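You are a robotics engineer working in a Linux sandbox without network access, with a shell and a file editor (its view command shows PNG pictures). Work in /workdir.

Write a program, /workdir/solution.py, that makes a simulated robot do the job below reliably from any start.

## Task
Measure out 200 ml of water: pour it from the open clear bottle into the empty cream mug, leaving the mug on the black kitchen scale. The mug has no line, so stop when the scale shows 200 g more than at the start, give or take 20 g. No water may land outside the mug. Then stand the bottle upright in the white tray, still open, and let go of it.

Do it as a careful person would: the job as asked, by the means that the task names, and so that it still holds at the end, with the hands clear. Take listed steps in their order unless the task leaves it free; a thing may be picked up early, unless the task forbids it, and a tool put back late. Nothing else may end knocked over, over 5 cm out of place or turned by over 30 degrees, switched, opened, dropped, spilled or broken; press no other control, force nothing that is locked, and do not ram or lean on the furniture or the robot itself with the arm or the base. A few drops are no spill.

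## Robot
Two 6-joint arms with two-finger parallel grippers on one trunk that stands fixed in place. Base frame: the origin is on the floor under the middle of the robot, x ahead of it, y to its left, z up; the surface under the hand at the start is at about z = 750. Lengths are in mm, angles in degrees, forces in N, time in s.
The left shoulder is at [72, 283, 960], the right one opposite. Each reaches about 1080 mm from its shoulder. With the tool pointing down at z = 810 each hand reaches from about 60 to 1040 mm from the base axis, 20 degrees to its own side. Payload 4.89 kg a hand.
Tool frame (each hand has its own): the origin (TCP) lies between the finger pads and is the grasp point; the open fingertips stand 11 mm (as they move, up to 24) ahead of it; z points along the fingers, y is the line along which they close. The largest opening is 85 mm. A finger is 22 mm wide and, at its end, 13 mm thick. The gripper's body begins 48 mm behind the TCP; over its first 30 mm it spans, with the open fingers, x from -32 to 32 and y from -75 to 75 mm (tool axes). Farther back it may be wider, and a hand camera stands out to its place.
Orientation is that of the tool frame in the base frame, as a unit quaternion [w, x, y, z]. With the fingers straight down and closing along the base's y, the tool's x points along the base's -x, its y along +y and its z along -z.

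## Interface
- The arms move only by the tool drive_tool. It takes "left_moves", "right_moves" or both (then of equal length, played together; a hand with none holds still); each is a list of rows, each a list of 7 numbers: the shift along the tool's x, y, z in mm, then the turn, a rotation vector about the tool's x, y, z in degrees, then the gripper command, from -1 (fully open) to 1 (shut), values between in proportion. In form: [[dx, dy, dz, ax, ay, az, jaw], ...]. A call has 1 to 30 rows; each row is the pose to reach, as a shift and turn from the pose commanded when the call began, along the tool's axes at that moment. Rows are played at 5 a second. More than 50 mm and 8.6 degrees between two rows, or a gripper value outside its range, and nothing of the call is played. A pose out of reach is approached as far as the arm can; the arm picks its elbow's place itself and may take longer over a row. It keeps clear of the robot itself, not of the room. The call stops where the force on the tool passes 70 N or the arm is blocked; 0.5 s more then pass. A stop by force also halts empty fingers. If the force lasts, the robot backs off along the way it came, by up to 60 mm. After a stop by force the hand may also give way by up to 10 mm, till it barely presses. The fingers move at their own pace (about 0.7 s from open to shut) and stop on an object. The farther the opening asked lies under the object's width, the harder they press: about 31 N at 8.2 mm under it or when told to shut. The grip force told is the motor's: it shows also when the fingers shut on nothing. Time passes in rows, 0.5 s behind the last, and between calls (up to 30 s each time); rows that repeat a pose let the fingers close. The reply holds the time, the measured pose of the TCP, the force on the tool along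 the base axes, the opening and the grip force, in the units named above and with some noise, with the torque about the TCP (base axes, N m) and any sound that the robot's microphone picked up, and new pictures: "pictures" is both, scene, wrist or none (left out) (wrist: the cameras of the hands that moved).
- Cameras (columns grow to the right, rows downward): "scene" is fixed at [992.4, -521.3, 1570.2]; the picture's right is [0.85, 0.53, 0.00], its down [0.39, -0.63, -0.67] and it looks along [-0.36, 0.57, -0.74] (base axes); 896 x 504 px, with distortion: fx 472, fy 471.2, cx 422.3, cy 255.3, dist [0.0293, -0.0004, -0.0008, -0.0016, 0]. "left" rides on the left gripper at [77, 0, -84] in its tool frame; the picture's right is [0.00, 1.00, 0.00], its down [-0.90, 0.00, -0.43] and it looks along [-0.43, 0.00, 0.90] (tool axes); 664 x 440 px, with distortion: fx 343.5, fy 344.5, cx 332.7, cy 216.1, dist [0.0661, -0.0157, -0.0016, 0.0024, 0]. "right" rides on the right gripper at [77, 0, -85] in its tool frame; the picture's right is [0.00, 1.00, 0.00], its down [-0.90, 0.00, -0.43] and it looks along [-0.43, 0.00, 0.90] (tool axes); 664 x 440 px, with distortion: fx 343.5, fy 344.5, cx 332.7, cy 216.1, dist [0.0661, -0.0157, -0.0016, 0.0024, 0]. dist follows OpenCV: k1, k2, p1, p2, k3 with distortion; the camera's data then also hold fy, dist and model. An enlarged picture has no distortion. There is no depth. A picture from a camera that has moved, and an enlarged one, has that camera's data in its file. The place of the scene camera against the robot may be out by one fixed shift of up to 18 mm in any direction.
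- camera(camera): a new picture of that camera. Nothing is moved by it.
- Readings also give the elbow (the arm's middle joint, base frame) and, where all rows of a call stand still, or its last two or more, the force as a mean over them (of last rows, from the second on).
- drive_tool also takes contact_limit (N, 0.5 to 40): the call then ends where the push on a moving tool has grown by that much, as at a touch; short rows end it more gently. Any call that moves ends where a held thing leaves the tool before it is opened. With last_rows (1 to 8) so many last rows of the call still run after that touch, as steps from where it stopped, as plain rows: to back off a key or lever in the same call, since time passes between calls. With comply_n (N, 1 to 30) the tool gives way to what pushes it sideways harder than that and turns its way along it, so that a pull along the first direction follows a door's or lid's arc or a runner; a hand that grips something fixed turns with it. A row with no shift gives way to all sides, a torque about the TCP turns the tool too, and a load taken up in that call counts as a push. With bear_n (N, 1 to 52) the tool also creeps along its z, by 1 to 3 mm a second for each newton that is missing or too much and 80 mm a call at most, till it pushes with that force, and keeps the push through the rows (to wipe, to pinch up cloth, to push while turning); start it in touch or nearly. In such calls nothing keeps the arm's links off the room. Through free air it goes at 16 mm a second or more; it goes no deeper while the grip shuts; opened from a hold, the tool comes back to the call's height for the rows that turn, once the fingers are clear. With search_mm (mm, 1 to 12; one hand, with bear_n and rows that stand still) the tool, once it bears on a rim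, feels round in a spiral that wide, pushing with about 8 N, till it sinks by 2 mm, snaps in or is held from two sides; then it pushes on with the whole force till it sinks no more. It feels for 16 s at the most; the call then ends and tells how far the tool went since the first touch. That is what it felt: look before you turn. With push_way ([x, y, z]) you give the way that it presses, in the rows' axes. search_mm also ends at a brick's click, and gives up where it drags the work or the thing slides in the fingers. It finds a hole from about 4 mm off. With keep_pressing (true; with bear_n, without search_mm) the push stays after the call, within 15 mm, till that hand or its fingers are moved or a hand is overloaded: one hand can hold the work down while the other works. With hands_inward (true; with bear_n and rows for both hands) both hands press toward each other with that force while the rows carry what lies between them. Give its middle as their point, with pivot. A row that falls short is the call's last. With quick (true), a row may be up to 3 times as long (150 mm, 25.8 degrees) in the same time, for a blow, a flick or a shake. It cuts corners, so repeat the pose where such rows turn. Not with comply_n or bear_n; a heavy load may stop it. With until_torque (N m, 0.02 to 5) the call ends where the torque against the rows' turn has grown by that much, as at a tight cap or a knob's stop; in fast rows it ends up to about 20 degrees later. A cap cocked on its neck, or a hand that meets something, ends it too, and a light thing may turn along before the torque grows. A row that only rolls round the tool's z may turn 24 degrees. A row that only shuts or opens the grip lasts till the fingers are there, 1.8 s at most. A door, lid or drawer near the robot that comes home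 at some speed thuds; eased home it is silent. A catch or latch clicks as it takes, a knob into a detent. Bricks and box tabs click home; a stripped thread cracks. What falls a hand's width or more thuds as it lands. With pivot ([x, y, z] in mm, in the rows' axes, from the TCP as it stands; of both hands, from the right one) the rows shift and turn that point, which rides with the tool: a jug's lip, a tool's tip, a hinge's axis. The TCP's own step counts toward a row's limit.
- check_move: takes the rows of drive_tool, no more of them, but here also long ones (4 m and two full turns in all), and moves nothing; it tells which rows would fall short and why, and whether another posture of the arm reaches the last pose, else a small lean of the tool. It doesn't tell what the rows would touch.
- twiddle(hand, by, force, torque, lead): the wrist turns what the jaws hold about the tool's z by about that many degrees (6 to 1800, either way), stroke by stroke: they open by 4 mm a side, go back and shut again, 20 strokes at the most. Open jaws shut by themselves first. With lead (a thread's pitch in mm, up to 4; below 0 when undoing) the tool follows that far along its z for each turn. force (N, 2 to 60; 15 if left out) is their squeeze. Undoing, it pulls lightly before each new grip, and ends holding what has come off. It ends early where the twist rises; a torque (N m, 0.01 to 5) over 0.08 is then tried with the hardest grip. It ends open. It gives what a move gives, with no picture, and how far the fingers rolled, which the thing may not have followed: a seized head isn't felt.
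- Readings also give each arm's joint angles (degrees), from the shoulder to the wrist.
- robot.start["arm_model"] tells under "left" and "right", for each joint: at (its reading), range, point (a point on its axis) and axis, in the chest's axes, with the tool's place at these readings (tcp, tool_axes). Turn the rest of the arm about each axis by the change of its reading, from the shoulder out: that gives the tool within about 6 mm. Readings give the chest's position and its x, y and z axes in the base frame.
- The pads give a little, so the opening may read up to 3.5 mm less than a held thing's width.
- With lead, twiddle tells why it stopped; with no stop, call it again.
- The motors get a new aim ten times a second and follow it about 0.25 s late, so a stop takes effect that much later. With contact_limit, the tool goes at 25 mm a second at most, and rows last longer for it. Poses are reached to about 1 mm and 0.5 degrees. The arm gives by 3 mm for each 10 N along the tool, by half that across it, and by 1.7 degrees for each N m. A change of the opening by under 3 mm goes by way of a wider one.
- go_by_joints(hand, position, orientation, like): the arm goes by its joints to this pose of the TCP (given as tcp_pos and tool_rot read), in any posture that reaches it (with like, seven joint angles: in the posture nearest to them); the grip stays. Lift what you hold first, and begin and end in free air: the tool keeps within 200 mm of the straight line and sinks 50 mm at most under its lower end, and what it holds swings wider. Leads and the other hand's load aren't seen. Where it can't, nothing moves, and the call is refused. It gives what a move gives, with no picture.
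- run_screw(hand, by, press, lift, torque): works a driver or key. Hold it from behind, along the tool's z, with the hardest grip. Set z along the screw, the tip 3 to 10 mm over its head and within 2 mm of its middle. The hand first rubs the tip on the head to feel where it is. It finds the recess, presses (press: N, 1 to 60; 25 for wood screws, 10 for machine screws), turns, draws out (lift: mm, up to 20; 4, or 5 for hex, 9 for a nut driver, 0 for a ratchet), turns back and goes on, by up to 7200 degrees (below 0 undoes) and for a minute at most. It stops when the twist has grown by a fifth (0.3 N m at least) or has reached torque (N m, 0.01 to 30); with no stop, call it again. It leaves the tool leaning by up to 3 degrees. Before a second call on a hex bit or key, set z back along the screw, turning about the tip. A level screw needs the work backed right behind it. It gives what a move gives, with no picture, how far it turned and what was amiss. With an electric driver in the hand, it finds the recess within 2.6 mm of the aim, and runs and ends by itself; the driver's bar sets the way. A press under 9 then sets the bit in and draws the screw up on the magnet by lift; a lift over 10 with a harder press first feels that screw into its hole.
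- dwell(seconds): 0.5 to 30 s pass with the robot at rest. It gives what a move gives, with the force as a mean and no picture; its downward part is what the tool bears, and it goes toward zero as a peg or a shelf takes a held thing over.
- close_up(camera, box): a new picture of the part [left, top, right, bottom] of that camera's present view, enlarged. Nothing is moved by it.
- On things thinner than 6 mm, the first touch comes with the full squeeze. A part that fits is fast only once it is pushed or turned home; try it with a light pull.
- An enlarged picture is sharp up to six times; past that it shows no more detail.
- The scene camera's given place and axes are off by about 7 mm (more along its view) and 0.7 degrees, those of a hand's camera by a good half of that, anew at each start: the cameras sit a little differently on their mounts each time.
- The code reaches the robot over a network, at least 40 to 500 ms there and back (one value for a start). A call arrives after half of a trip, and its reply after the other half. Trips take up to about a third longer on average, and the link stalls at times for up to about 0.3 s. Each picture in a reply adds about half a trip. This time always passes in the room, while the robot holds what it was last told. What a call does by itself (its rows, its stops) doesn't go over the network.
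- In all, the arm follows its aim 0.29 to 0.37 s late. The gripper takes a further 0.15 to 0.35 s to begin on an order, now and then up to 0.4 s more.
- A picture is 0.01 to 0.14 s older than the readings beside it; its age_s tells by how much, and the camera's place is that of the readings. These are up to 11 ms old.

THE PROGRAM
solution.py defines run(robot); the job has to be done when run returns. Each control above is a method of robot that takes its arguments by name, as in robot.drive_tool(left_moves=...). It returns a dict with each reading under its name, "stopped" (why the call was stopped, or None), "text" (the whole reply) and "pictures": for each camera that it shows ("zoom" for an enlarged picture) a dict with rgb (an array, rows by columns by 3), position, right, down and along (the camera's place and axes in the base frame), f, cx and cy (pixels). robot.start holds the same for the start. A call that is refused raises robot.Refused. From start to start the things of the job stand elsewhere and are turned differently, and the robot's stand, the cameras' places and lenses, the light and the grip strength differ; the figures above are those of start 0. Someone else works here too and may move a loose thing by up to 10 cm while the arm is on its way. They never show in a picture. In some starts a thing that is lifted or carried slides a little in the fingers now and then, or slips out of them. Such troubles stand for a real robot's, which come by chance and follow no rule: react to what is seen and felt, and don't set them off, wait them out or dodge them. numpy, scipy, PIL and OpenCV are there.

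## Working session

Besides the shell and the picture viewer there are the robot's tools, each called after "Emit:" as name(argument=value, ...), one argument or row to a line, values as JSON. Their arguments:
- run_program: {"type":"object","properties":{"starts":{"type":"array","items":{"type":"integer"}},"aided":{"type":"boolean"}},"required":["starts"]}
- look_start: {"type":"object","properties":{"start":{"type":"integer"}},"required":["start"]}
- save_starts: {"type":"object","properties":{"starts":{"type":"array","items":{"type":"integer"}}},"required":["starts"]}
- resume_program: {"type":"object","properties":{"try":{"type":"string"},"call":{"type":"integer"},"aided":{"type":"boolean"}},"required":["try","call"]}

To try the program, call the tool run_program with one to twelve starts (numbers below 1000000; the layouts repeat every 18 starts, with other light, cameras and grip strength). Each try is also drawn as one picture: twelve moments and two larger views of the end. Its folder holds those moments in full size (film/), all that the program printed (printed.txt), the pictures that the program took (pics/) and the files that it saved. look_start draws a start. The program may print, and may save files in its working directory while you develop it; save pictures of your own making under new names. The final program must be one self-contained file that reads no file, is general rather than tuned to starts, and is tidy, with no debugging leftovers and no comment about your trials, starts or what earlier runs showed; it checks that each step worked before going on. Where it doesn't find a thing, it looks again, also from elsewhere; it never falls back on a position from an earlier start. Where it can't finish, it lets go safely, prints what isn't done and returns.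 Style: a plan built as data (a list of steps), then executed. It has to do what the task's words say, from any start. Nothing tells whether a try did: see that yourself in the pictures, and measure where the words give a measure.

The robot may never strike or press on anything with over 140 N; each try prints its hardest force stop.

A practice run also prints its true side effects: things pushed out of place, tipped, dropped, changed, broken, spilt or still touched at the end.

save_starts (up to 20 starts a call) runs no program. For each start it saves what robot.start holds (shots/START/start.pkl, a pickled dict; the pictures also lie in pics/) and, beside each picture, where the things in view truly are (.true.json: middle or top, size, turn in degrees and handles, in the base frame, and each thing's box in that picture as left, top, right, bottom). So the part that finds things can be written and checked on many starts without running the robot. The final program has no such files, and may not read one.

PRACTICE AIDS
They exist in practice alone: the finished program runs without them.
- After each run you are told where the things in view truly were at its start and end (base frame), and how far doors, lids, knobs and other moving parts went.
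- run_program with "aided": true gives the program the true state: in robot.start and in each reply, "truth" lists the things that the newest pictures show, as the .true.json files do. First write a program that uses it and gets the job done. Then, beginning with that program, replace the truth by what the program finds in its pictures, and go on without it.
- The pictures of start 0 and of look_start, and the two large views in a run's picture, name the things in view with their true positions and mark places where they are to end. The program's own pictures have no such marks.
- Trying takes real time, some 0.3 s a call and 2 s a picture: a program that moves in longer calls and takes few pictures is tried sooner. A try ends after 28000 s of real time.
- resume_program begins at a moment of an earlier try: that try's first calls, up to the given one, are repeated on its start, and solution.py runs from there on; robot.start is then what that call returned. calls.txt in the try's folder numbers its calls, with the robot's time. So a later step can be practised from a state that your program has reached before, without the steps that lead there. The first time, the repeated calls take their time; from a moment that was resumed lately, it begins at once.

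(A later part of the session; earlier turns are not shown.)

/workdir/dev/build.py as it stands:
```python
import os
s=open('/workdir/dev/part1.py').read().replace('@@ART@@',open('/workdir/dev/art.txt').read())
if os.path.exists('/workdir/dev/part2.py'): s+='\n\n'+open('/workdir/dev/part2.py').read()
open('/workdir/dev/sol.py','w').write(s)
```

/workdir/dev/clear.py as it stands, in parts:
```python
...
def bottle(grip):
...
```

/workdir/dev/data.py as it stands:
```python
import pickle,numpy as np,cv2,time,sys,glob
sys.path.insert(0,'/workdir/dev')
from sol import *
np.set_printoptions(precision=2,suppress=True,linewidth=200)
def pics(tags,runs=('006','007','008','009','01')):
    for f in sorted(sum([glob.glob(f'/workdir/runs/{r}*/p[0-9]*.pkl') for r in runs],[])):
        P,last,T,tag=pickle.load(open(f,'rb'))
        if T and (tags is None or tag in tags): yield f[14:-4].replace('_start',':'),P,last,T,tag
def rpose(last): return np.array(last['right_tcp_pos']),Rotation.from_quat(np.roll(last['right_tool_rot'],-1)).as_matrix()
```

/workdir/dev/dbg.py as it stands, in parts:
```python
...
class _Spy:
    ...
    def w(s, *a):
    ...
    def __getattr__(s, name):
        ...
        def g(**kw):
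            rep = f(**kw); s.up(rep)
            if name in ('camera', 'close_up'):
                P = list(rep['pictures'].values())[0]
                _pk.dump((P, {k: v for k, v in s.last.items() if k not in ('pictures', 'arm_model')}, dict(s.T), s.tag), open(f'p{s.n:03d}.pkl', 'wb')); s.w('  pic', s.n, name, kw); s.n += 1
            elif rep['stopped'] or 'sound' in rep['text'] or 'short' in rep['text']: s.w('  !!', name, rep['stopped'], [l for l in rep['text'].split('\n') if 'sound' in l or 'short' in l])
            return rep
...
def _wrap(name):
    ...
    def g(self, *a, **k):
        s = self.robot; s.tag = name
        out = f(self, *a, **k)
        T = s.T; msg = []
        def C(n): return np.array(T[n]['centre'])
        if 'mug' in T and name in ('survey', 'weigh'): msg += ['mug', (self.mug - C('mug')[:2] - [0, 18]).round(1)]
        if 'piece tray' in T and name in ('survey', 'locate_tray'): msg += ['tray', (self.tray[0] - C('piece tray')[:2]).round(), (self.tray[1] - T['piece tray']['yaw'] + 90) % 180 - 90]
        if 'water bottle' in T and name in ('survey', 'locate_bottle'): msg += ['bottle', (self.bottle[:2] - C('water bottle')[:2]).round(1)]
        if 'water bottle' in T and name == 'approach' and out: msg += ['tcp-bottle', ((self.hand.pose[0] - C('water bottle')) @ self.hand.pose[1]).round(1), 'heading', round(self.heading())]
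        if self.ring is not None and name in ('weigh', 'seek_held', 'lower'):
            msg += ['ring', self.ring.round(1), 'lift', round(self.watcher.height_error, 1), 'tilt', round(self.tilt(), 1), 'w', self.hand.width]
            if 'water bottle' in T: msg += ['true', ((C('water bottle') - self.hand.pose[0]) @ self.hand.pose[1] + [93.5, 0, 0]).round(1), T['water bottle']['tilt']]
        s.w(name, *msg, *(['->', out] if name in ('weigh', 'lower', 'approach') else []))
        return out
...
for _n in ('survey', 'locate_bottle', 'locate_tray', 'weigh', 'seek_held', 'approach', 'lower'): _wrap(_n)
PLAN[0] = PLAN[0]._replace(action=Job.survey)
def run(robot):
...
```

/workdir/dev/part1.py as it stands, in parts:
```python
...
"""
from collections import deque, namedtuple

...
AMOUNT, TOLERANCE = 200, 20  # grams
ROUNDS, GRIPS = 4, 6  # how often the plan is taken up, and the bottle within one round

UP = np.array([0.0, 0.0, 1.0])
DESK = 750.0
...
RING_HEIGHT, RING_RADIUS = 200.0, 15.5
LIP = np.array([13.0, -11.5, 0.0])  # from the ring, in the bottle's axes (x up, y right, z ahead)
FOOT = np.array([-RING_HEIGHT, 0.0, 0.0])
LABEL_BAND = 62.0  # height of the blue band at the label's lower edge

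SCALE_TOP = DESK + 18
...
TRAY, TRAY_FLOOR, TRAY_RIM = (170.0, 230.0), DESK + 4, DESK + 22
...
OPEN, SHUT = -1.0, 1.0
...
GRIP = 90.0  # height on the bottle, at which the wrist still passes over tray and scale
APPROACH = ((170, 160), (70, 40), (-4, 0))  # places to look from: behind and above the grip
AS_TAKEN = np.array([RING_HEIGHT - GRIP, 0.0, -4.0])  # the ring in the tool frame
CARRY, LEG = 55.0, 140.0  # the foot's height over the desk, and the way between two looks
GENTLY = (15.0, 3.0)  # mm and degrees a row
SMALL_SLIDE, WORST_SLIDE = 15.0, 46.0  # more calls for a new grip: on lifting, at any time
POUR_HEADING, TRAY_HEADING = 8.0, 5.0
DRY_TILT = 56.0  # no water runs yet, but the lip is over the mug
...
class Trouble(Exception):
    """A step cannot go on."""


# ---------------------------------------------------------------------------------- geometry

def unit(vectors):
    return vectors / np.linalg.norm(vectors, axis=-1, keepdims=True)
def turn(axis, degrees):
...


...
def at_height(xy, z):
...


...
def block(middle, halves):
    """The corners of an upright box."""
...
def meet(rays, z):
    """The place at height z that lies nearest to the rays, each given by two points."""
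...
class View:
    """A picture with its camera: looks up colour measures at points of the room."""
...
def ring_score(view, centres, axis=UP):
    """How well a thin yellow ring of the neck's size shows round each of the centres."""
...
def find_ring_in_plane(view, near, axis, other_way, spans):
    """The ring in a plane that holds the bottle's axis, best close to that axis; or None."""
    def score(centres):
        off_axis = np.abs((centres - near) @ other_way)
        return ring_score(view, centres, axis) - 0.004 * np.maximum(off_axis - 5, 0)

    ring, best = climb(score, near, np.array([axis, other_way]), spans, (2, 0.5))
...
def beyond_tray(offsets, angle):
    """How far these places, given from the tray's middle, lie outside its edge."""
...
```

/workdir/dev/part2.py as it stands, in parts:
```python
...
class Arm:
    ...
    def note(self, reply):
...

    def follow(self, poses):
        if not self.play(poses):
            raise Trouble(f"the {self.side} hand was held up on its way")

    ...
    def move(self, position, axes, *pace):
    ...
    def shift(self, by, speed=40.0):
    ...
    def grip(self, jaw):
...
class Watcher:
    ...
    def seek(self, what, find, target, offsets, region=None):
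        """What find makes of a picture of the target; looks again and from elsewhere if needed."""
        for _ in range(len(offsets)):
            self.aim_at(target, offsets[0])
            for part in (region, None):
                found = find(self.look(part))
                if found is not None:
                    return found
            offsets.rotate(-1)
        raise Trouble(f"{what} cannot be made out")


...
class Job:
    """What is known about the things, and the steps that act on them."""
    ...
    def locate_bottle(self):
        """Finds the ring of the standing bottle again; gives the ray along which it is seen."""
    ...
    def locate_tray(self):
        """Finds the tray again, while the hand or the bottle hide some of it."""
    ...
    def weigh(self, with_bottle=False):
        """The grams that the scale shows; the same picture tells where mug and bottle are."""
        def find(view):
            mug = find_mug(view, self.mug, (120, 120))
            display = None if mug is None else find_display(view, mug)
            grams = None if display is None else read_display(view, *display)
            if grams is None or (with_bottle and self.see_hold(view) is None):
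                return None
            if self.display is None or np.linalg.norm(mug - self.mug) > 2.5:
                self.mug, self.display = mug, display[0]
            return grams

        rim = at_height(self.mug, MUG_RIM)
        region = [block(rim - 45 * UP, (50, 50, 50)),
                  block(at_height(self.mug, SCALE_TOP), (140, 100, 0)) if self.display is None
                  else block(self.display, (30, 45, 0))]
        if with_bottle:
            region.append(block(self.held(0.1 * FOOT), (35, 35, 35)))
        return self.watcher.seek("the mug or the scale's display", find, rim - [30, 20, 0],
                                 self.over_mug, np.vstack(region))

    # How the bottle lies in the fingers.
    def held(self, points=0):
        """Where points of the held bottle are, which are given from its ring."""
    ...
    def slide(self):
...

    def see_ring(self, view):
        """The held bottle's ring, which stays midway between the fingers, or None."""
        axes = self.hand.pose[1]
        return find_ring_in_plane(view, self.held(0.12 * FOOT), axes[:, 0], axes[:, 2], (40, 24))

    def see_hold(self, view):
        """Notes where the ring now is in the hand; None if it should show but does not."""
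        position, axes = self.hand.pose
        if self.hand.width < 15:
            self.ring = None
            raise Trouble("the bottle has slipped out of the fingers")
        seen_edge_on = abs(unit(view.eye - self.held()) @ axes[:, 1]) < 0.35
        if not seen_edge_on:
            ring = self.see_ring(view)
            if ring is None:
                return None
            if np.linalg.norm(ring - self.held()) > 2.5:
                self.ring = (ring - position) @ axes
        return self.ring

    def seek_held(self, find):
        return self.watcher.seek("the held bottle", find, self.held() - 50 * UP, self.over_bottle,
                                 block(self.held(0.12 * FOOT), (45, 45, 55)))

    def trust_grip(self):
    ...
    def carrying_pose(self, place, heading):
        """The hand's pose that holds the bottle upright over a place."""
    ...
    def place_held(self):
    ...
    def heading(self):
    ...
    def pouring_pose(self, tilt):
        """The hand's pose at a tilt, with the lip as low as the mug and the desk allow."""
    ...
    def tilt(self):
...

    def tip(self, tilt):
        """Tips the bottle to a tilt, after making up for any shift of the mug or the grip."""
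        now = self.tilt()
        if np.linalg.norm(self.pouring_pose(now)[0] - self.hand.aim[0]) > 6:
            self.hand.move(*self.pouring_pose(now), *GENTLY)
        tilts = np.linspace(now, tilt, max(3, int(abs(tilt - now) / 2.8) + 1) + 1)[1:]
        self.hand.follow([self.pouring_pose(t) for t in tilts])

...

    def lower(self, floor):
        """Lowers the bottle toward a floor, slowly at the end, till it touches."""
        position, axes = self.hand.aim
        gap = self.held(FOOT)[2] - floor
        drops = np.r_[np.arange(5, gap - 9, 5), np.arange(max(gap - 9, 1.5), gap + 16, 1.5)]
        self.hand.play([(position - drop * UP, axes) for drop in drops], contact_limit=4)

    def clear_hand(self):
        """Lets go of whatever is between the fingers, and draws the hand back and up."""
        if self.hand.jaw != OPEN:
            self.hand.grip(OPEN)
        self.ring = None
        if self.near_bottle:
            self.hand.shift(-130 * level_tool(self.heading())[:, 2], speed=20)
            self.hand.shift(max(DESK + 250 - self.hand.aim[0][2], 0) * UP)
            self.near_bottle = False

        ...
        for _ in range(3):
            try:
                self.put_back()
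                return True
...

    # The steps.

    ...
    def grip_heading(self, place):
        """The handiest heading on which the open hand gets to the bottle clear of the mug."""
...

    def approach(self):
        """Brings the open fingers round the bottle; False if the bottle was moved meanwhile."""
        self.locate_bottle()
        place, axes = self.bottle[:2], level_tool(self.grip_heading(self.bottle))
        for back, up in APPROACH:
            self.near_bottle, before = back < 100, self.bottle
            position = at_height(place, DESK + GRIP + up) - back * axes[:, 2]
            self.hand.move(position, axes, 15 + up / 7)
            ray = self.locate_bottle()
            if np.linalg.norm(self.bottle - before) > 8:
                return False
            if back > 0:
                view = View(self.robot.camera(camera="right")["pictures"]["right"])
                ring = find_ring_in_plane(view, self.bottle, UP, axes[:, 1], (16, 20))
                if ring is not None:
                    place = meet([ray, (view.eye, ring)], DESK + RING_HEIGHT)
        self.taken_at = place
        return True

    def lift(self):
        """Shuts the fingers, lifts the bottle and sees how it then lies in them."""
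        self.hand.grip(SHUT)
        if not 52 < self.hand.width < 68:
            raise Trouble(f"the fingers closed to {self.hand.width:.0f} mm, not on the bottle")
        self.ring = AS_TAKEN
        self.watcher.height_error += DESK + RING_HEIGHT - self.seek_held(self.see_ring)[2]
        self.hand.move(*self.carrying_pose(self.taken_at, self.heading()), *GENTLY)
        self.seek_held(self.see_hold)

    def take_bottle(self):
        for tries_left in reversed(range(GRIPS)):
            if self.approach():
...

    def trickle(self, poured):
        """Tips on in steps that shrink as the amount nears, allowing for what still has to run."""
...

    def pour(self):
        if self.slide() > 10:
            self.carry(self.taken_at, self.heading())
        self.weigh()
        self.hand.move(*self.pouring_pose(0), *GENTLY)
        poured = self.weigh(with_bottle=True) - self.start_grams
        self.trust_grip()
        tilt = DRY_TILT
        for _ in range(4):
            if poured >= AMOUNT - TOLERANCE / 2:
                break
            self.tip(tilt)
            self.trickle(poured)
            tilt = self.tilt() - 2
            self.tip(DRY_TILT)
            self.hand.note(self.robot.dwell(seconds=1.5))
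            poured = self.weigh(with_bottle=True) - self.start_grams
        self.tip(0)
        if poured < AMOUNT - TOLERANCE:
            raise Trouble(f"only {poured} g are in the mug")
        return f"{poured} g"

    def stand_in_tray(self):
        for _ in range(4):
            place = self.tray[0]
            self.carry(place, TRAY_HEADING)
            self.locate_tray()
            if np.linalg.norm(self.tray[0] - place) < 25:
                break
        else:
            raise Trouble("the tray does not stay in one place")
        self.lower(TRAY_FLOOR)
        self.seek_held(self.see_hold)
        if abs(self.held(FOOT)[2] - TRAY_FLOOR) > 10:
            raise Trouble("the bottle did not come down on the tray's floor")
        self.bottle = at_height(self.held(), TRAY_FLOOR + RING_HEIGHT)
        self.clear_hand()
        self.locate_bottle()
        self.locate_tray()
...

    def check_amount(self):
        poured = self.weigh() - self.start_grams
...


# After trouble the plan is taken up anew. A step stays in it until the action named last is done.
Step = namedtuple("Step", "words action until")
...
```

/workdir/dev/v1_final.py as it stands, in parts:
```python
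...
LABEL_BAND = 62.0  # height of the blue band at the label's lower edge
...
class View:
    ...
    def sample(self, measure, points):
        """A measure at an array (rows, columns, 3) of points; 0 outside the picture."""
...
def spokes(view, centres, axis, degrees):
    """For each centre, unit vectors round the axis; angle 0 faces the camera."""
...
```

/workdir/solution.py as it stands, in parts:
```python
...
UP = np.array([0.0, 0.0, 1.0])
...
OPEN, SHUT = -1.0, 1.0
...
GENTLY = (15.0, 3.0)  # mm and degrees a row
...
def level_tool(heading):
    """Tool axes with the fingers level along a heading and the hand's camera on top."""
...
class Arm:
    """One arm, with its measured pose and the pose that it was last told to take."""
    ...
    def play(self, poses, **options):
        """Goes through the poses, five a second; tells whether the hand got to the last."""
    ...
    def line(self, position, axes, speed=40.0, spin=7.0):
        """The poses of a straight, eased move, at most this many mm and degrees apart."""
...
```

View /tmp/a.png

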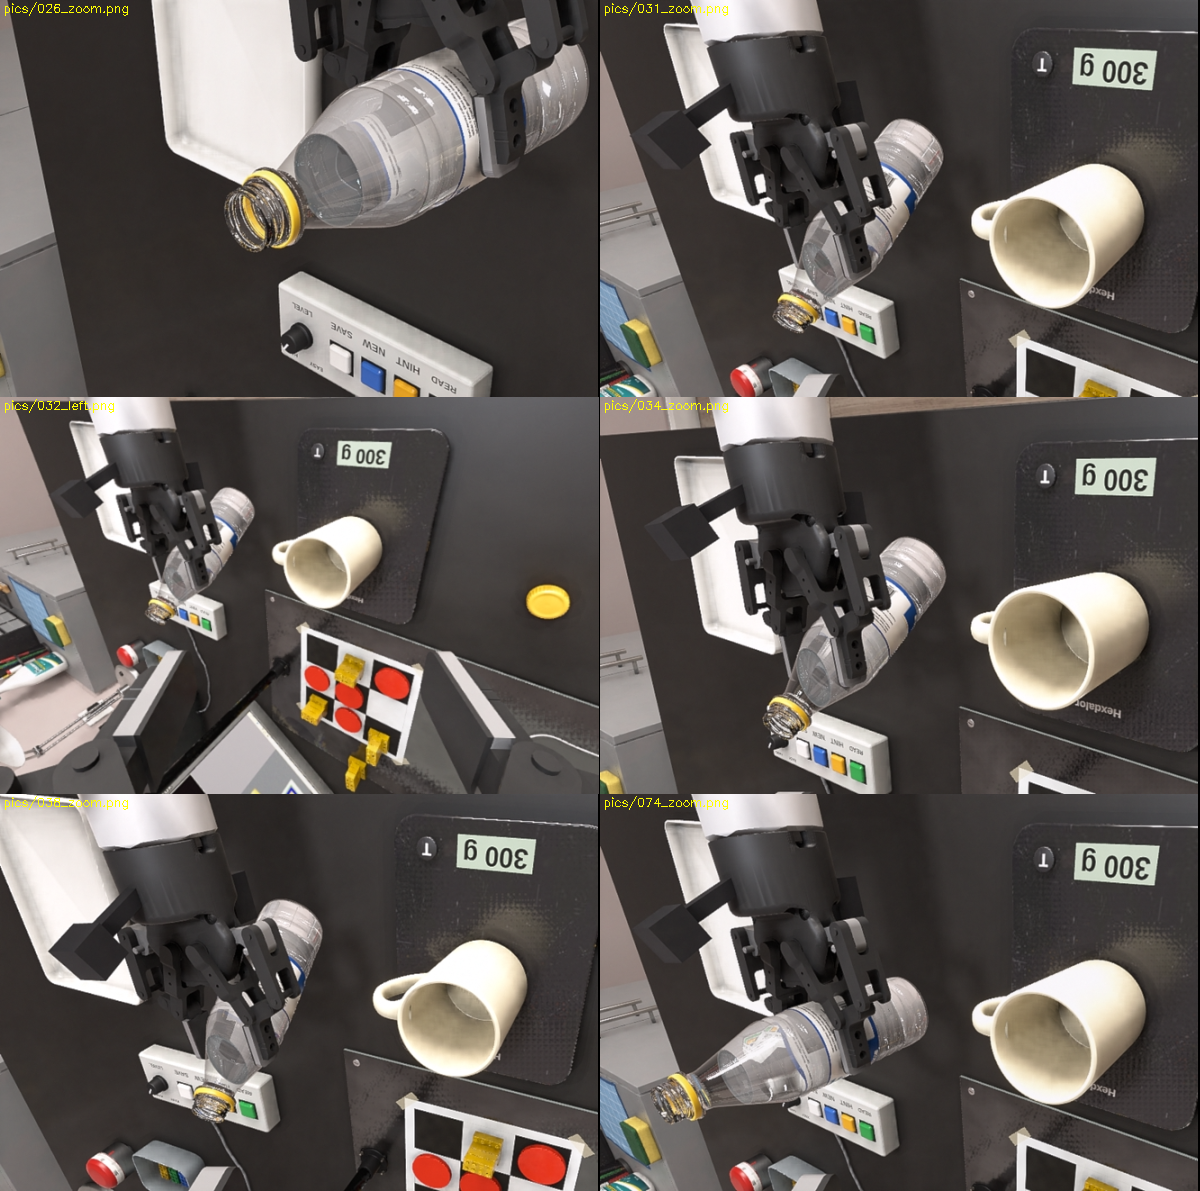

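```bash
cd /workdir; cat > dev/e7.py <<'E'


def run(robot):
    np.set_printoptions(suppress=True, precision=1)
    def show(tag, r):
        print(tag, r['clock'], r['right_tcp_pos'], 'F', r['right_force'], 'T', r['right_ft_torque'], 'w', r['right_width'], r['right_gripper_force'], '|', r['stopped'], [l for l in r['text'].split('\n') if 'sound' in l or 'microphone' in l])
    def truth():
        r = robot.camera(camera='left')
        print('   ', [(t['centre'], t['tilt']) for t in r.get('truth', []) if t['name'] == 'water bottle'])
    r = robot.dwell(seconds=0.5); show('dwell', r); truth()
    robot.start.update({k: v for k, v in r.items() if k != 'pictures'})
    hand = Arm(robot, 'right'); hand.jaw = SHUT
    real = robot.drive_tool
    class R:
        def drive_tool(s, **k):
            r = real(**k); show('move', r); return r
    hand.robot = R()
    goal = hand.aim[0] + [70, 30, 0]
    ok = hand.play(hand.line(goal, level_tool(8), *GENTLY), contact_limit=3); print(ok); truth()
    show('dwell', robot.dwell(seconds=1)); truth()
    ok = hand.play(hand.line(hand.aim[0] + 40 * UP, hand.aim[1], *GENTLY), contact_limit=3); print(ok); truth()
    show('dwell', robot.dwell(seconds=1)); truth()
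    for by in ([0, -60, 0], [50, 0, 0], [-50, 0, 20]):
        ok = hand.play(hand.line(hand.aim[0] + by, hand.aim[1], *GENTLY), contact_limit=2); print(ok); truth()
E
cat dev/sol.py dev/e7.py > solution.py
```

```text
(no output)
```

Emit:
resume_program(
  try="010_start211",
  call=21,
  aided=true,
)

```text
start 211: the program ran to its end; ended at 52 s after 16 calls; force stops 0; side effects: water bottle is still touched; picture: runs/011_start211/film.png
truly, at the start (base frame, mm): water bottle middle [764.0, -11.0, 856.0], turned -122.0 degrees; mug middle [828.0, 182.0, 815.0], turned -90.0 degrees; piece tray middle [815.0, -315.0, 761.0], turned 120.0 degrees; kitchen scale tare button middle [724.0, 145.0, 769.0], slid to -0.0 (shut 0.0, open 2.0)
truly, at the end (base frame, mm): water bottle middle [800.0, 5.0, 857.0], turned -123.0 degrees; mug middle [828.0, 182.0, 815.0], turned -90.0 degrees; piece tray middle [815.0, -315.0, 761.0], turned 120.0 degrees; kitchen scale tare button middle [724.0, 145.0, 769.0], slid to -0.0 (shut 0.0, open 2.0); kitchen scale middle [810.0, 200.0, 759.0], turned -90.0 degrees; read key middle [1049.0, -94.0, 782.0], slid to -0.0 (shut 0.0, open 2.0); hint key middle [1049.0, -128.0, 781.0], slid to -0.0 (shut 0.0, open 2.0); new key middle [1049.0, -162.0, 781.0], slid to -0.0 (shut 0.0, open 2.0); top brick middle [1025.0, 214.0, 787.0], turned -92.0 degrees; key box middle [1045.0, -170.0, 765.0], turned -90.0 degrees; middle brick middle [1025.0, 214.0, 777.0], turned -92.0 degrees; block middle [1017.0, 214.0, 758.0], turned -92.0 degrees; lower brick middle [1025.0, 214.0, 768.0], turned -92.0 degrees; save key middle [1049.0, -196.0, 781.0], slid to -0.0 (shut 0.0, open 2.0); foot brick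 middle [1033.0, 214.0, 758.0], turned -92.0 degrees; disc middle [1085.0, 149.0, 756.0], turned 10.0 degrees
truly, parts that move: kitchen scale tare button slides from 0 (shut) to 2 (open) mm: -0 at the start, -0 to -0 on the way, -0 at the end; camera shutter slides from 0 (shut) to 22 (open) mm: 22 at the start, 22 to 22 on the way, 22 at the end; read key slides from 0 (shut) to 2 (open) mm: -0 at the start, -0 to -0 on the way, -0 at the end; hint key slides from 0 (shut) to 2 (open) mm: -0 at the start, -0 to -0 on the way, -0 at the end; new key slides from 0 (shut) to 2 (open) mm: -0 at the start, -0 to -0 on the way, -0 at the end; save key slides from 0 (shut) to 2 (open) mm: -0 at the start, -0 to -0 on the way, -0 at the end; level dial turns from 0 (shut) to 70 (open) degrees: 0 at the start, 0 to 0 on the way, 0 at the end
dwell 37.6 [767.3, -9.6, 895.2] F [-0.3, -0.3, -5.5] T [0.02, -0.01, 0.0] w 59.6 29.8 | None []
    [([764.0, -11.0, 912.0], 0)]
move 40.7 [801.3, 4.3, 895.6] F [-0.1, 1.2, 0.8] T [0.03, 0.0, 0.01] w 63.9 0.7 | stopped in row 6 (right hand): the force on the tool changed by as much as was asked; the commanded pose now lies on the row's line, as far along as the tool got []
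False
    [([803.0, 6.0, 857.0], 1)]
dwell 42.7 [801.1, 4.3, 895.6] F [-0.1, 2.0, 4.2] T [0.17, 0.05, 0.02] w 58.5 29.7 | None []
    [([803.0, 5.0, 857.0], 1)]
move 44.5 [801.3, 4.2, 899.3] F [0.8, 0.6, 5.6] T [-0.05, 0.0, 0.02] w 55.7 29.3 | stopped in row 3 (right hand): the force on the tool changed by as much as was asked; the commanded pose now lies on the row's line, as far along as the tool got []
False
    [([804.0, 5.0, 857.0], 1)]
dwell 46.5 [801.5, 4.3, 899.2] F [1.2, 1.6, 5.8] T [-0.05, -0.01, 0.04] w 55.7 28.5 | None []
    [([804.0, 5.0, 857.0], 1)]
move 48.2 [801.7, 3.3, 899.8] F [0.9, 0.1, 3.2] T [-0.18, 0.0, -0.03] w 55.5 27.5 | stopped in row 3 (right hand): the force on the tool changed by as much as was asked; the commanded pose now lies on the row's line, as far along as the tool got []
False
    [([804.0, 4.0, 857.0], 1)]
move 49.7 [802.2, 4.0, 899.9] F [-0.3, 0.0, -0.7] T [0.0, -0.07, -0.01] w 55.5 27.7 | stopped in row 2 (right hand): the force on the tool changed by as much as was asked; the commanded pose now lies on the row's line, as far along as the tool got []
False
    [([805.0, 5.0, 857.0], 1)]
move 51.5 [794.8, 3.4, 903.0] F [1.1, 0.6, 2.5] T [0.09, 0.07, -0.05] w 54.1 24.1 | stopped in row 3 (right hand): the force on the tool changed by as much as was asked; the commanded pose now lies on the row's line, as far along as the tool got []
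False
    [([800.0, 5.0, 857.0], 3)]
```

```bash
cd /workdir/dev; cp part1.py part1_v1.py; cp part2.py part2_v1.py; python - <<'E'
s=open('part1.py').read()
s=s.replace('from collections import deque, namedtuple','from collections import Counter, deque, namedtuple')
s=s.replace('ROUNDS, GRIPS = 4, 6  # how often the plan is taken up, and the bottle within one round\n','')
s=s.replace('''FOOT = np.array([-RING_HEIGHT, 0.0, 0.0])
''','''FOOT = np.array([-RING_HEIGHT, 0.0, 0.0])
FOOT_EDGE = FOOT - [0, 27, 0]  # the side that is lowest in pouring
''')
s=s.replace('CARRY, LEG = 55.0, 140.0','CARRY, LEG = 42.0, 140.0')
s=s.replace('''SMALL_SLIDE, WORST_SLIDE = 15.0, 46.0  # more calls for a new grip: on lifting, at any time
''','''WARILY = {"contact_limit": 2.5}  # N; ends a move where the bottle meets something or slides down
SMALL_SLIDE, WORST_SLIDE = 15.0, 40.0  # more calls for a new grip: on lifting, in pouring
SAFE_LEAN = 7.0  # the bottle is not let go while it leans more
''')
s=s.replace('''    """A step cannot go on."""
''','''    """A step cannot go on."""


class Unseen(Trouble):
    """A thing cannot be made out where it was last seen."""
''')
s=s.replace('''        return ring_score(view, centres, axis) - 0.004 * np.maximum(off_axis - 5, 0)
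''','''        return ring_score(view, centres, axis) - 0.004 * np.clip(off_axis - 5, 0, 15)
''')
open('part1.py','w').write(s)

s=open('part2.py').read()
s=s.replace('''    def follow(self, poses):
        if not self.play(poses):
''','''    def follow(self, poses, **options):
        if not self.play(poses, **options):
''')
s=s.replace('''        raise Trouble(f"{what} cannot be made out")''','''        raise Unseen(f"{what} cannot be made out")''')
s=s.replace('''            region.append(block(self.held(0.1 * FOOT), (35, 35, 35)))
        return self.watcher.seek("the mug or the scale's display", find, rim - [30, 20, 0],
                                 self.over_mug, np.vstack(region))
''','''            region.append(block(self.held(0.1 * FOOT), (35, 35, 35)))
        what = "the mug or the display" + with_bottle * " or the held bottle"
        return self.watcher.seek(what, find, rim - [30, 20, 0], self.over_mug, np.vstack(region))
''')
old=s[s.index('    def see_ring(self, view):'):s.index('    def see_hold(self, view):')]
s=s.replace(old,'''    def lean(self):
        """How far the bottle's top has turned away from the wrist, between the pads."""
        return np.degrees(np.arctan2(self.ring[2] - AS_TAKEN[2], self.ring[0]))

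    def slid_down(self):
        return self.slide() > SMALL_SLIDE and self.held(FOOT)[2] < DESK + 10

    def see_ring(self, view):
        """The held bottle's ring, which stays midway between the fingers, or None."""
        axes = self.hand.pose[1]
        return find_ring_in_plane(view, self.held(0.15 * FOOT), axes[:, 0], axes[:, 2], (46, 36))

''')
s=s.replace('block(self.held(0.12 * FOOT), (45, 45, 55)))','block(self.held(0.15 * FOOT), (50, 50, 60)))')

old=s[s.index('    def tip(self, tilt):'):s.index('    def lower(self, floor):')]
s=s.replace(old,'''    def tilts_to(self, tilt):
        return np.linspace(self.tilt(), tilt, max(3, int(abs(tilt - self.tilt()) / 2.8) + 1) + 1)[1:]

    def tip(self, tilt, **options):
        """Tips the bottle to a tilt, after making up for any shift of the mug or the grip."""
        proper = self.pouring_pose(self.tilt())
        if np.linalg.norm(proper[0] - self.hand.aim[0]) > 6:
            self.hand.follow(self.hand.line(*proper, *GENTLY), **options)
        self.hand.follow([self.pouring_pose(t) for t in self.tilts_to(tilt)], **options)

    def raise_upright(self):
        """Rights the bottle about the spot where its foot meets the desk if it has slid down."""
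        position, axes = self.hand.aim
        edge = self.ring + FOOT_EDGE
        edge[0] -= ((position + axes @ edge)[2] - DESK) / axes[2, 0]
        turned = [level_tool(POUR_HEADING) @ turn("z", -t) for t in self.tilts_to(0)]
        self.hand.follow([(position + (axes - a) @ edge, a) for a in turned])

    def carry(self, place, heading):
        """Carries the upright bottle in short legs, and looks at the grip before each."""
        for _ in range(20):
            self.seek_held(self.see_hold)
            if self.slid_down():
                raise Trouble("the bottle has slid down in the fingers")
            here = self.place_held()
            legs = np.ceil((np.linalg.norm(place - here) - 5) / LEG)
            if self.held(FOOT)[2] < DESK + CARRY - 7:
                self.hand.move(*self.carrying_pose(here, self.heading()), *GENTLY)
            elif legs > 0:
                pose = self.carrying_pose(here + (place - here) / legs, heading)
                self.hand.play(self.hand.line(*pose, *GENTLY), **WARILY)
            else:
                self.bottle = self.held()
                return
        raise Trouble("the bottle does not stay put in the fingers")

''')
old=s[s.index('    def clear_hand(self):'):s.index('    # The steps.')]
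s=s.replace(old,'''    def set_down(self, floor):
        """Stands the bottle on a floor; if it leans, brings the hand over its foot."""
        for _ in range(4):
            self.lower(floor)
            self.seek_held(self.see_hold)
            if abs(self.held(FOOT)[2] - floor) > 10:
                raise Trouble("the bottle did not come down where it should")
            if abs(self.lean()) < SAFE_LEAN:
                self.bottle = at_height(self.held(), floor + RING_HEIGHT)
                return
            overhang = (GRIP + self.slide()) * np.sin(np.radians(self.lean()))
            self.hand.shift(-overhang * self.hand.aim[1][:, 2] - 2 * UP, speed=6)
        raise Trouble("the bottle does not stand upright")

    def clear_hand(self):
        """Lets go of whatever is between the fingers, and draws the hand back and up."""
        if self.hand.jaw != OPEN:
            self.hand.grip(OPEN)
        self.ring = None
        if self.near_bottle:
            self.hand.shift(-130 * level_tool(self.heading())[:, 2], speed=20)
            self.hand.shift(max(DESK + 250 - self.hand.aim[0][2], 0) * UP)
            self.near_bottle = False

    def put_back(self):
        """Stands a held bottle where it has slid down, or else where it was taken, and lets go."""
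        if self.ring is not None:
            if self.tilt() > DRY_TILT + 2:
                self.tip(DRY_TILT)
            if self.tilt() > 2:
                self.raise_upright()
            self.seek_held(self.see_hold)
            if not self.slid_down() and np.linalg.norm(self.place_held() - self.taken_at) > 12:
                self.carry(self.taken_at, self.grip_heading(self.taken_at))
            self.set_down(DESK)
        self.clear_hand()

    def put_down_by_feel(self):
        if self.ring is not None:
            if self.tilt() > 2:
                raise Trouble("it is kept in the hand, as it would fall over")
            self.lower(DESK)
        self.clear_hand()

    def recover(self):
        """Frees the hand after trouble; tells whether that worked."""
        for way in [self.put_back] * 4 + [self.put_down_by_feel]:
            try:
                way()
                return True
            except (Trouble, self.robot.Refused) as trouble:
                print(f"put the bottle down: {trouble}")
        return False

''')
old=s[s.index('    def approach(self):'):s.index('    def trickle(self, poured):')]
s=s.replace(old,'''    def approach(self):
        """Brings the open fingers round the bottle, looking again at each stage."""
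        self.locate_bottle()
        place, axes = self.bottle[:2], level_tool(self.grip_heading(self.bottle))
        for back, up in APPROACH:
            self.near_bottle, before = back < 100, self.bottle
            position = at_height(place, DESK + GRIP + up) - back * axes[:, 2]
            self.hand.move(position, axes, 15 + up / 7)
            ray = self.locate_bottle()
            if np.linalg.norm(self.bottle - before) > 8:
                raise Trouble("the bottle has been moved")
            if back > 0:
                view = View(self.robot.camera(camera="right")["pictures"]["right"])
                ring = find_ring_in_plane(view, self.bottle, UP, axes[:, 1], (16, 20))
                if ring is not None:
                    place = meet([ray, (view.eye, ring)], DESK + RING_HEIGHT)
        self.taken_at = place

    def take_bottle(self):
        self.approach()
        self.hand.grip(SHUT)
        if not 52 < self.hand.width < 68:
            raise Trouble(f"the fingers closed to {self.hand.width:.0f} mm, not on the bottle")
        self.ring = AS_TAKEN
        self.watcher.height_error += DESK + RING_HEIGHT - self.seek_held(self.see_ring)[2]
        self.hand.move(*self.carrying_pose(self.taken_at, self.heading()), *GENTLY)
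        self.seek_held(self.see_hold)
        if self.slide() > SMALL_SLIDE:
            raise Trouble(f"the bottle has slid {self.slide():.0f} mm in the fingers")

''')
old=s[s.index('    def pour(self):'):s.index('    def check_amount(self):')]
s=s.replace(old,'''    def pour(self):
        self.weigh()
        position, axes = self.pouring_pose(0)
        self.carry((position + AS_TAKEN[2] * axes[:, 2])[:2], POUR_HEADING)
        poured = self.weigh(with_bottle=True) - self.start_grams
        if poured >= AMOUNT - TOLERANCE / 2:
            return f"{poured} g"
        self.trust_grip()
        self.tip(DRY_TILT, **WARILY)
        for _ in range(4):
            self.trickle(poured)
            reached = self.tilt()
            self.tip(DRY_TILT)
            self.hand.note(self.robot.dwell(seconds=1.5))
            poured = self.weigh(with_bottle=True) - self.start_grams
            if poured >= AMOUNT - TOLERANCE / 2:
                self.tip(0, **WARILY)
                return f"{poured} g"
            self.tip(reached - 2)
        raise Trouble(f"only {poured} g are in the mug")

    def stand_in_tray(self):
        for _ in range(4):
            place = self.tray[0]
            self.carry(place, TRAY_HEADING)
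            self.locate_tray()
            if np.linalg.norm(self.tray[0] - place) < 25:
                break
        else:
            raise Trouble("the tray does not stay in one place")
        self.set_down(TRAY_FLOOR)
        self.clear_hand()
        self.locate_bottle()
        self.locate_tray()
        if beyond_tray(self.bottle[:2] - self.tray[0], self.tray[1]) > -15:
            raise Trouble("the bottle does not stand in the tray")

''')
s=s[:s.index('# After trouble the plan')]+'''# After trouble the bottle is put down and the plan is taken up anew. A step stays in the plan
# until the action named with it is done, and is given up after so many tries.
Step = namedtuple("Step", "words action until tries")
PLAN = [
    Step("find the mug, the tray and the bottle", Job.survey, until=Job.survey, tries=3),
    Step("note what the scale shows", Job.note_start, until=Job.note_start, tries=3),
    Step("take the bottle", Job.take_bottle, until=Job.stand_in_tray, tries=12),
    Step("pour the water into the mug", Job.pour, until=Job.pour, tries=8),
    Step("stand the bottle in the tray", Job.stand_in_tray, until=Job.stand_in_tray, tries=6),
    Step("check the amount", Job.check_amount, until=Job.check_amount, tries=2),
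]


def steps_left(done):
    return [step for step in PLAN if step.until not in done]


def run(robot):
    job, done, failures = Job(robot), set(), Counter()
    while steps_left(done):
        try:
            for step in steps_left(done):
                print(f"{step.words}: {step.action(job) or 'done'}")
                done.add(step.action)
        except (Trouble, robot.Refused) as trouble:
            print(f"{step.words}: {trouble}")
            failures[step] += 1
            if not job.recover() or failures[step] == step.tries:
                print("Not done:", "; ".join(left.words for left in steps_left(done)))
                return
            if isinstance(trouble, Unseen):
                done.discard(Job.survey)
'''
open('part2.py','w').write(s)

s=open('dbg.py').read()
s=s.replace("name == 'approach' and out:","name == 'approach':")
s=s.replace("""            elif rep['stopped'] or""","""            elif name == 'drive_tool' and 'contact_limit' in kw: s.w('  guarded', len(kw['right_moves']), 'F', f0, rep['right_force'], 'w', rep['right_width'], rep['right_gripper_force'], (rep['stopped'] or '')[:18], rep['right_tcp_pos'])
            elif rep['stopped'] or""")
s=s.replace("rep = f(**kw); s.up(rep)","f0 = s.last['right_force']; rep = f(**kw); s.up(rep)")
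s=s.replace("'lift', round(self.watcher.height_error, 1), ","'lean', round(self.lean()), 'foot', round(self.held(FOOT)[2] - DESK), ")
s=s.replace("PLAN[0] = PLAN[0]._replace(action=Job.survey)","PLAN[0] = PLAN[0]._replace(action=Job.survey, until=Job.survey)")
open('dbg.py','w').write(s)
E
python build.py; awk 'length>100{print FILENAME":"FNR": "length}' sol.py; python -c "import sol"
cat > e8.py <<'E'


# recovery from a resumed state
def run(robot):
    r = robot.dwell(seconds=0.5); robot.start.update({k: v for k, v in r.items() if k != 'pictures'})
    robot.start['pictures'] = robot.camera(camera='left')['pictures']
    s = _Spy(robot); job = Job(s); s.up(robot.camera(camera='left'))
    T = s.T
    job.mug = np.array(MUG, float); job.hand.jaw = SHUT; job.ring = AS_TAKEN; job.near_bottle = True
    job.taken_at = np.array(TAKEN, float); job.bottle = job.held()
    try:
        EXPERIMENT(job)
    except Trouble as t: print('trouble', t)
    print(job.recover())
    job.locate_bottle()
    s.log.close(); print(''.join(l for l in open('log.txt') if '  pic' not in l))
E
cd ..; cat dev/sol.py dev/dbg.py dev/e8.py > solution.py; cat >> solution.py <<'E'
MUG, TAKEN = (828, 200), (764, -11)
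def EXPERIMENT(job): pass
E
```

```text
sol.py:657: 101
```

Emit:
resume_program(
  try="010_start211",
  call=25,
  aided=true,
)

```text
start 211: the program ran to its end; ended at 68 s after 19 calls; force stops 0; side effects: none; picture: runs/012_start211/film.png
truly, at the start (base frame, mm): water bottle middle [764.0, -11.0, 856.0], turned -122.0 degrees; mug middle [828.0, 182.0, 815.0], turned -90.0 degrees; piece tray middle [815.0, -315.0, 761.0], turned 120.0 degrees; kitchen scale tare button middle [724.0, 145.0, 769.0], slid to -0.0 (shut 0.0, open 2.0)
truly, at the end (base frame, mm): water bottle middle [801.0, 7.0, 856.0], turned -127.0 degrees; mug middle [828.0, 182.0, 815.0], turned -90.0 degrees; piece tray middle [815.0, -315.0, 761.0], turned 120.0 degrees; kitchen scale tare button middle [724.0, 145.0, 769.0], slid to -0.0 (shut 0.0, open 2.0); kitchen scale middle [810.0, 200.0, 759.0], turned -90.0 degrees; camera shutter middle [1073.0, 191.0, 1225.0], slid to 22.0 (shut 0.0, open 22.0); read key middle [1049.0, -94.0, 782.0], slid to -0.0 (shut 0.0, open 2.0); lid middle [850.0, 400.0, 756.0], turned -90.0 degrees; hint key middle [1049.0, -128.0, 781.0], slid to -0.0 (shut 0.0, open 2.0); top brick middle [1025.0, 214.0, 787.0], turned -92.0 degrees; new key middle [1049.0, -162.0, 781.0], slid to -0.0 (shut 0.0, open 2.0); middle brick middle [1025.0, 214.0, 777.0], turned -92.0 degrees; key box middle [1045.0, -170.0, 765.0], turned -90.0 degrees; lower brick middle [1025.0, 214.0, 768.0], turned -92.0 degrees; block middle [1017.0, 214.0, 758.0], turned -92.0 degrees; save key middle [1049.0, -196.0, 781.0], slid to -0.0 (shut 0.0, open 2.0)
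truly, parts that move: kitchen scale tare button slides from 0 (shut) to 2 (open) mm: -0 at the start, -0 to -0 on the way, -0 at the end; read key slides from 0 (shut) to 2 (open) mm: -0 at the start, -0 to -0 on the way, -0 at the end; hint key slides from 0 (shut) to 2 (open) mm: -0 at the start, -0 to -0 on the way, -0 at the end; new key slides from 0 (shut) to 2 (open) mm: -0 at the start, -0 to -0 on the way, -0 at the end; save key slides from 0 (shut) to 2 (open) mm: -0 at the start, -0 to -0 on the way, -0 at the end; level dial turns from 0 (shut) to 70 (open) degrees: 0 at the start, 0 to 0 on the way, 0 at the end; camera shutter slides from 0 (shut) to 22 (open) mm: 22 at the start, 22 to 22 on the way, 22 at the end
True
47.1 seek_held ring [42.   0.   5.5] lean 13 foot -9 tilt 0.5 w 58.0 true [ 52.6   0.8 -24.2] 17
48.7   guarded 4 F [-2.0, -1.8, 3.3] [-0.1, 0.4, 1.5] w 58.0 25.1 stopped in row 3 ( [857.5, 21.4, 898.8]
48.7 lower ring [42.   0.   5.5] lean 13 foot -9 tilt 0.2 w 58.0 true [ 52.6   0.8 -24.7] 17 -> None
50.4 seek_held ring [42.   0.   5.5] lean 13 foot -9 tilt 0.2 w 58.0 true [ 52.6   1.6 -25.8] 17
55.1   guarded 6 F [1.4, -2.0, 10.3] [-0.6, -1.3, 1.0] w 55.2 26.3 stopped in row 4 ( [823.8, 17.0, 901.6]
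55.1 lower ring [42.   0.   5.5] lean 13 foot -6 tilt -0.3 w 55.2 true [ 50.1   0.8 -17.5] 5 -> None
56.6 seek_held ring [43.5 -0.  -9.5] lean -7 foot -5 tilt -0.3 w 55.2 true [ 50.1   1.8 -17.6] 5
60.5   guarded 8 F [-1.4, -1.2, 6.5] [0.7, 0.1, 0.5] w 55.2 25.2 stopped in row 4 ( [842.0, 19.6, 902.7]
60.5 lower ring [43.5 -0.  -9.5] lean -7 foot -4 tilt -0.0 w 55.2 true [ 49.7   1.8 -20.1] 12 -> None
60.5 seek_held ring [41.5 -0.  -0. ] lean 6 foot -6 tilt -0.0 w 55.2 true [ 49.7   1.8 -20.1] 12
67.7 locate_bottle bottle [-0.7  2.6]
```

```bash
cd /workdir/dev; ls ../runs/012_start211/*.pkl; cat > t13.py <<'E'
from data import *
def lean_scores(view, ring, axes, leans):
    out=[]
    for lean in leans:
        axis=axes@turn('y',-lean)[:,0]
        foot=(ring-RING_HEIGHT*axis)[None]
        c=foot+100*axis
        front=32*spokes(view,c,axis,np.linspace(-70,70,15))
        plain,*bands=(view.sample(view.blue,foot+front+(LABEL_BAND+r)*axis) for r in (-18,-4,0,4))
        band=np.clip(np.max(bands,0)-plain,0,.3).mean()
        hs=np.array([10,20,30,40,50,70,80,90,100,110])
        heights=np.tile(hs,2)[:,None]*axis
        sides=spokes(view,c,axis,np.repeat([-85,85],len(hs)))
        inner,outer=(view.sample(view.light,foot+heights+r*sides) for r in (28,37))
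        d=(inner-outer)/(inner+outer+60)
        out.append((band,np.clip(d,0,.3).mean(),np.clip(np.abs(d),0,.3).mean()))
    return np.array(out)
L=np.arange(-36,37,1.)
for n,P,last,T,tag in pics(('seek_held',),tuple(sys.argv[1:])):
    if last['right_width']>70: continue
    V=View(P); p,A=rpose(last); b=np.array(T['water bottle']['centre'])
    near=b+93.5*A[:,0]
    r=find_ring_in_plane(V,near,A[:,0],A[:,2],(20,36))
    if r is None: print(n,'no ring'); continue
    sg=np.degrees(np.arcsin(np.clip((r-b)@A[:,2]/93.5,-1,1)))
    S=lean_scores(V,r,A,L)
    print(n,'true',T['water bottle']['tilt'],round(sg),'ring',((r-p)@A).round(),'band',L[S[:,0].argmax()],round(S[:,0].max(),2),'fl',L[S[:,1].argmax()],round(S[:,1].max(),2),'abs',L[S[:,2].argmax()],'sum',L[(S[:,0]+S[:,1]).argmax()],L[(S[:,0]+S[:,2]).argmax()],round((S[:,0]+S[:,1]).max(),2))
E
python t13.py 008 009 012
```

```text
../runs/012_start211/p000.pkl
../runs/012_start211/p001.pkl
../runs/012_start211/p002.pkl
../runs/012_start211/p003.pkl
../runs/012_start211/p004.pkl
008:0/p009 true 0 -1 ring [113.   0.  -6.] band 4.0 0.1 fl -1.0 0.17 abs -1.0 sum -1.0 -1.0 0.24
008:0/p010 true 0 0 ring [116.  -0.  -5.] band 2.0 0.12 fl 0.0 0.14 abs 0.0 sum 0.0 0.0 0.24
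008:0/p030 true 0 -1 ring [115.   0.  -6.] band -2.0 0.06 fl 0.0 0.17 abs 0.0 sum 0.0 0.0 0.23
008:0/p031 true 1 -2 ring [114.  -0.  -8.] band 4.0 0.06 fl -36.0 0.14 abs -1.0 sum -1.0 -1.0 0.18
008:0/p032 true 1 -1 ring [113.   1.  -8.] band 5.0 0.06 fl -2.0 0.15 abs 0.0 sum -2.0 0.0 0.2
008:2/p009 true 0 -2 ring [108.  -0.  -3.] band 4.0 0.1 fl 0.0 0.25 abs 0.0 sum 0.0 0.0 0.34
008:2/p010 true 0 -2 ring [67. -0. -3.] band -1.0 0.21 fl -1.0 0.21 abs -1.0 sum -1.0 -1.0 0.42
008:2/p017 true 0 -2 ring [106.  -0.  -5.] band 1.0 0.15 fl 1.0 0.22 abs 1.0 sum 1.0 1.0 0.37
008:2/p018 true 2 -3 ring [102.   0.  -8.] band -1.0 0.2 fl -1.0 0.22 abs -2.0 sum -1.0 -1.0 0.42
008:2/p039 true 5 -6 ring [ 94.   0. -15.] band -5.0 0.17 fl -4.0 0.16 abs -6.0 sum -4.0 -5.0 0.32
008:2/p040 true 5 -6 ring [ 94.   0. -15.] band -4.0 0.16 fl -36.0 0.12 abs -4.0 sum -4.0 -4.0 0.27
008:2/p041 true 5 -6 ring [ 94.  -0. -15.] band -4.0 0.12 fl -4.0 0.12 abs -4.0 sum -4.0 -4.0 0.24
008:21/p009 true 0 -1 ring [107.  -0.  -4.] band -10.0 0.08 fl 0.0 0.17 abs 0.0 sum 0.0 0.0 0.2
008:21/p010 true 0 0 ring [108.  -1.  -4.] band -10.0 0.08 fl 0.0 0.16 abs 0.0 sum 0.0 0.0 0.19
008:21/p030 true 2 -2 ring [100.  -0.  -8.] band -17.0 0.06 fl -2.0 0.17 abs -2.0 sum -2.0 -2.0 0.21
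008:21/p031 true 2 -2 ring [100.  -0.  -9.] band -15.0 0.07 fl 0.0 0.2 abs 0.0 sum 0.0 0.0 0.25
008:21/p032 true 3 -4 ring [ 95.  -1. -11.] band -8.0 0.07 fl 1.0 0.14 abs -4.0 sum -6.0 -4.0 0.19
008:22/p009 true 0 2 ring [107.  -0.  -1.] band 6.0 0.09 fl -1.0 0.21 abs -1.0 sum 1.0 -1.0 0.27
008:22/p010 true 5 -3 ring [ 63.  -0. -11.] band -6.0 0.24 fl -1.0 0.14 abs -2.0 sum -6.0 -6.0 0.33
008:22/p017 true 0 2 ring [107.   0.  -2.] band 6.0 0.05 fl -2.0 0.21 abs -2.0 sum -2.0 -2.0 0.24
008:22/p018 true 0 2 ring [85. -0. -0.] band -1.0 0.19 fl -2.0 0.16 abs 0.0 sum -1.0 -1.0 0.35
008:22/p025 true 0 2 ring [107.  -0.  -0.] band 6.0 0.06 fl -1.0 0.21 abs -1.0 sum 1.0 -1.0 0.24
008:22/p026 true 0 2 ring [108.  -0.  -0.] band 3.0 0.08 fl -1.0 0.21 abs -1.0 sum -1.0 -1.0 0.28
008:22/p047 true 3 -1 ring [ 97.  -0. -10.] band -3.0 0.14 fl -5.0 0.2 abs -3.0 sum -3.0 -3.0 0.33
008:22/p048 true 4 -2 ring [ 91.  -0. -13.] band -6.0 0.16 fl -4.0 0.19 abs -6.0 sum -6.0 -6.0 0.34
008:22/p049 true 4 -2 ring [ 90.  -0. -13.] band -6.0 0.16 fl -4.0 0.15 abs -7.0 sum -6.0 -6.0 0.29
008:22/p050 true 4 -2 ring [ 91.  -1. -13.] band -6.0 0.13 fl -4.0 0.11 abs 2.0 sum -6.0 -6.0 0.23
008:23/p009 true 0 -3 ring [115.   0.  -4.] band 4.0 0.04 fl 0.0 0.21 abs 0.0 sum 0.0 0.0 0.25
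008:23/p010 true 0 -3 ring [115.   0.  -5.] band 0.0 0.05 fl 0.0 0.16 abs 0.0 sum 0.0 0.0 0.21
008:23/p030 true 0 -4 ring [102.   0.  -8.] band 5.0 0.09 fl -1.0 0.22 abs -1.0 sum 1.0 1.0 0.27
008:23/p031 true 0 -4 ring [104.  -0.  -9.] band -11.0 0.07 fl 0.0 0.19 abs -1.0 sum 0.0 0.0 0.24
008:23/p032 true 0 -4 ring [104.   0.  -9.] band 4.0 0.09 fl 3.0 0.16 abs -1.0 sum 3.0 4.0 0.24
008:23/p033 true 0 -3 ring [102.   1.  -8.] band 6.0 0.1 fl 3.0 0.16 abs -1.0 sum 3.0 4.0 0.23
008:24/p009 true 0 -1 ring [108.   0.  -4.] band 3.0 0.12 fl -1.0 0.2 abs -1.0 sum 0.0 0.0 0.31
008:24/p010 true 0 -1 ring [108.   0.  -3.] band 3.0 0.12 fl -1.0 0.22 abs -1.0 sum -1.0 0.0 0.32
008:24/p031 true 0 -1 ring [108.   0.  -3.] band 0.0 0.08 fl 1.0 0.21 abs 1.0 sum 1.0 1.0 0.28
008:24/p032 true 0 0 ring [109.  -0.  -3.] band 1.0 0.06 fl 1.0 0.21 abs 1.0 sum 1.0 1.0 0.27
008:24/p033 true 0 -1 ring [109.  -0.  -3.] band 0.0 0.06 fl 2.0 0.21 abs 2.0 sum 2.0 1.0 0.25
008:24/p034 true 0 -1 ring [109.   0.  -3.] band 1.0 0.05 fl 3.0 0.12 abs 2.0 sum 3.0 -1.0 0.16
009:21/p009 true 0 0 ring [72.  0. -2.] band -12.0 0.09 fl 0.0 0.15 abs 3.0 sum 6.0 3.0 0.18
009:21/p010 true 0 0 ring [71.  1. -2.] band -10.0 0.09 fl 6.0 0.15 abs 2.0 sum 6.0 6.0 0.2
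009:21/p031 true 0 0 ring [73.  0. -2.] band -7.0 0.09 fl 0.0 0.17 abs 0.0 sum 0.0 4.0 0.2
009:21/p032 true 0 0 ring [73.  0. -2.] band -2.0 0.09 fl 2.0 0.15 abs 5.0 sum 2.0 5.0 0.21
009:21/p033 true 0 0 ring [73.  0. -1.] band -10.0 0.08 fl 5.0 0.11 abs 0.0 sum 5.0 0.0 0.15
009:21/p035 true 0 0 ring [74. -1. -2.] band -10.0 0.07 fl 5.0 0.13 abs 0.0 sum 5.0 0.0 0.16
009:24/p009 true 0 -1 ring [72.  0. -5.] band 0.0 0.21 fl 0.0 0.13 abs 1.0 sum 0.0 0.0 0.34
009:24/p010 true 0 -1 ring [73.  0. -5.] band 0.0 0.21 fl 0.0 0.13 abs 1.0 sum 0.0 0.0 0.33
009:24/p030 true 0 0 ring [72. -0. -3.] band -4.0 0.13 fl 2.0 0.17 abs 0.0 sum 1.0 1.0 0.28
009:24/p031 true 0 0 ring [74. -0. -4.] band 1.0 0.12 fl 2.0 0.14 abs 4.0 sum 1.0 1.0 0.27
009:24/p032 true 0 0 ring [73.  0. -4.] band 0.0 0.14 fl 2.0 0.16 abs 2.0 sum 2.0 2.0 0.28
009:24/p033 true 0 -1 ring [73.  0. -4.] band 2.0 0.11 fl 3.0 0.14 abs 3.0 sum 3.0 2.0 0.24
009:24/p035 true 0 -1 ring [74.  1. -5.] band -1.0 0.12 fl 3.0 0.14 abs 4.0 sum 3.0 4.0 0.23
012:211/p000 true 17 19 ring [41.  1.  6.] band 6.0 0.07 fl 18.0 0.12 abs 18.0 sum 6.0 6.0 0.17
012:211/p001 true 17 19 ring [41.  1.  6.] band 10.0 0.08 fl 20.0 0.11 abs 18.0 sum 21.0 21.0 0.17
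012:211/p002 true 5 5 ring [42.  1. -8.] band -2.0 0.1 fl 4.0 0.22 abs 4.0 sum 4.0 4.0 0.23
012:211/p003 true 12 13 ring [40.  2.  1.] band 5.0 0.11 fl 12.0 0.18 abs 12.0 sum 12.0 12.0 0.21
```

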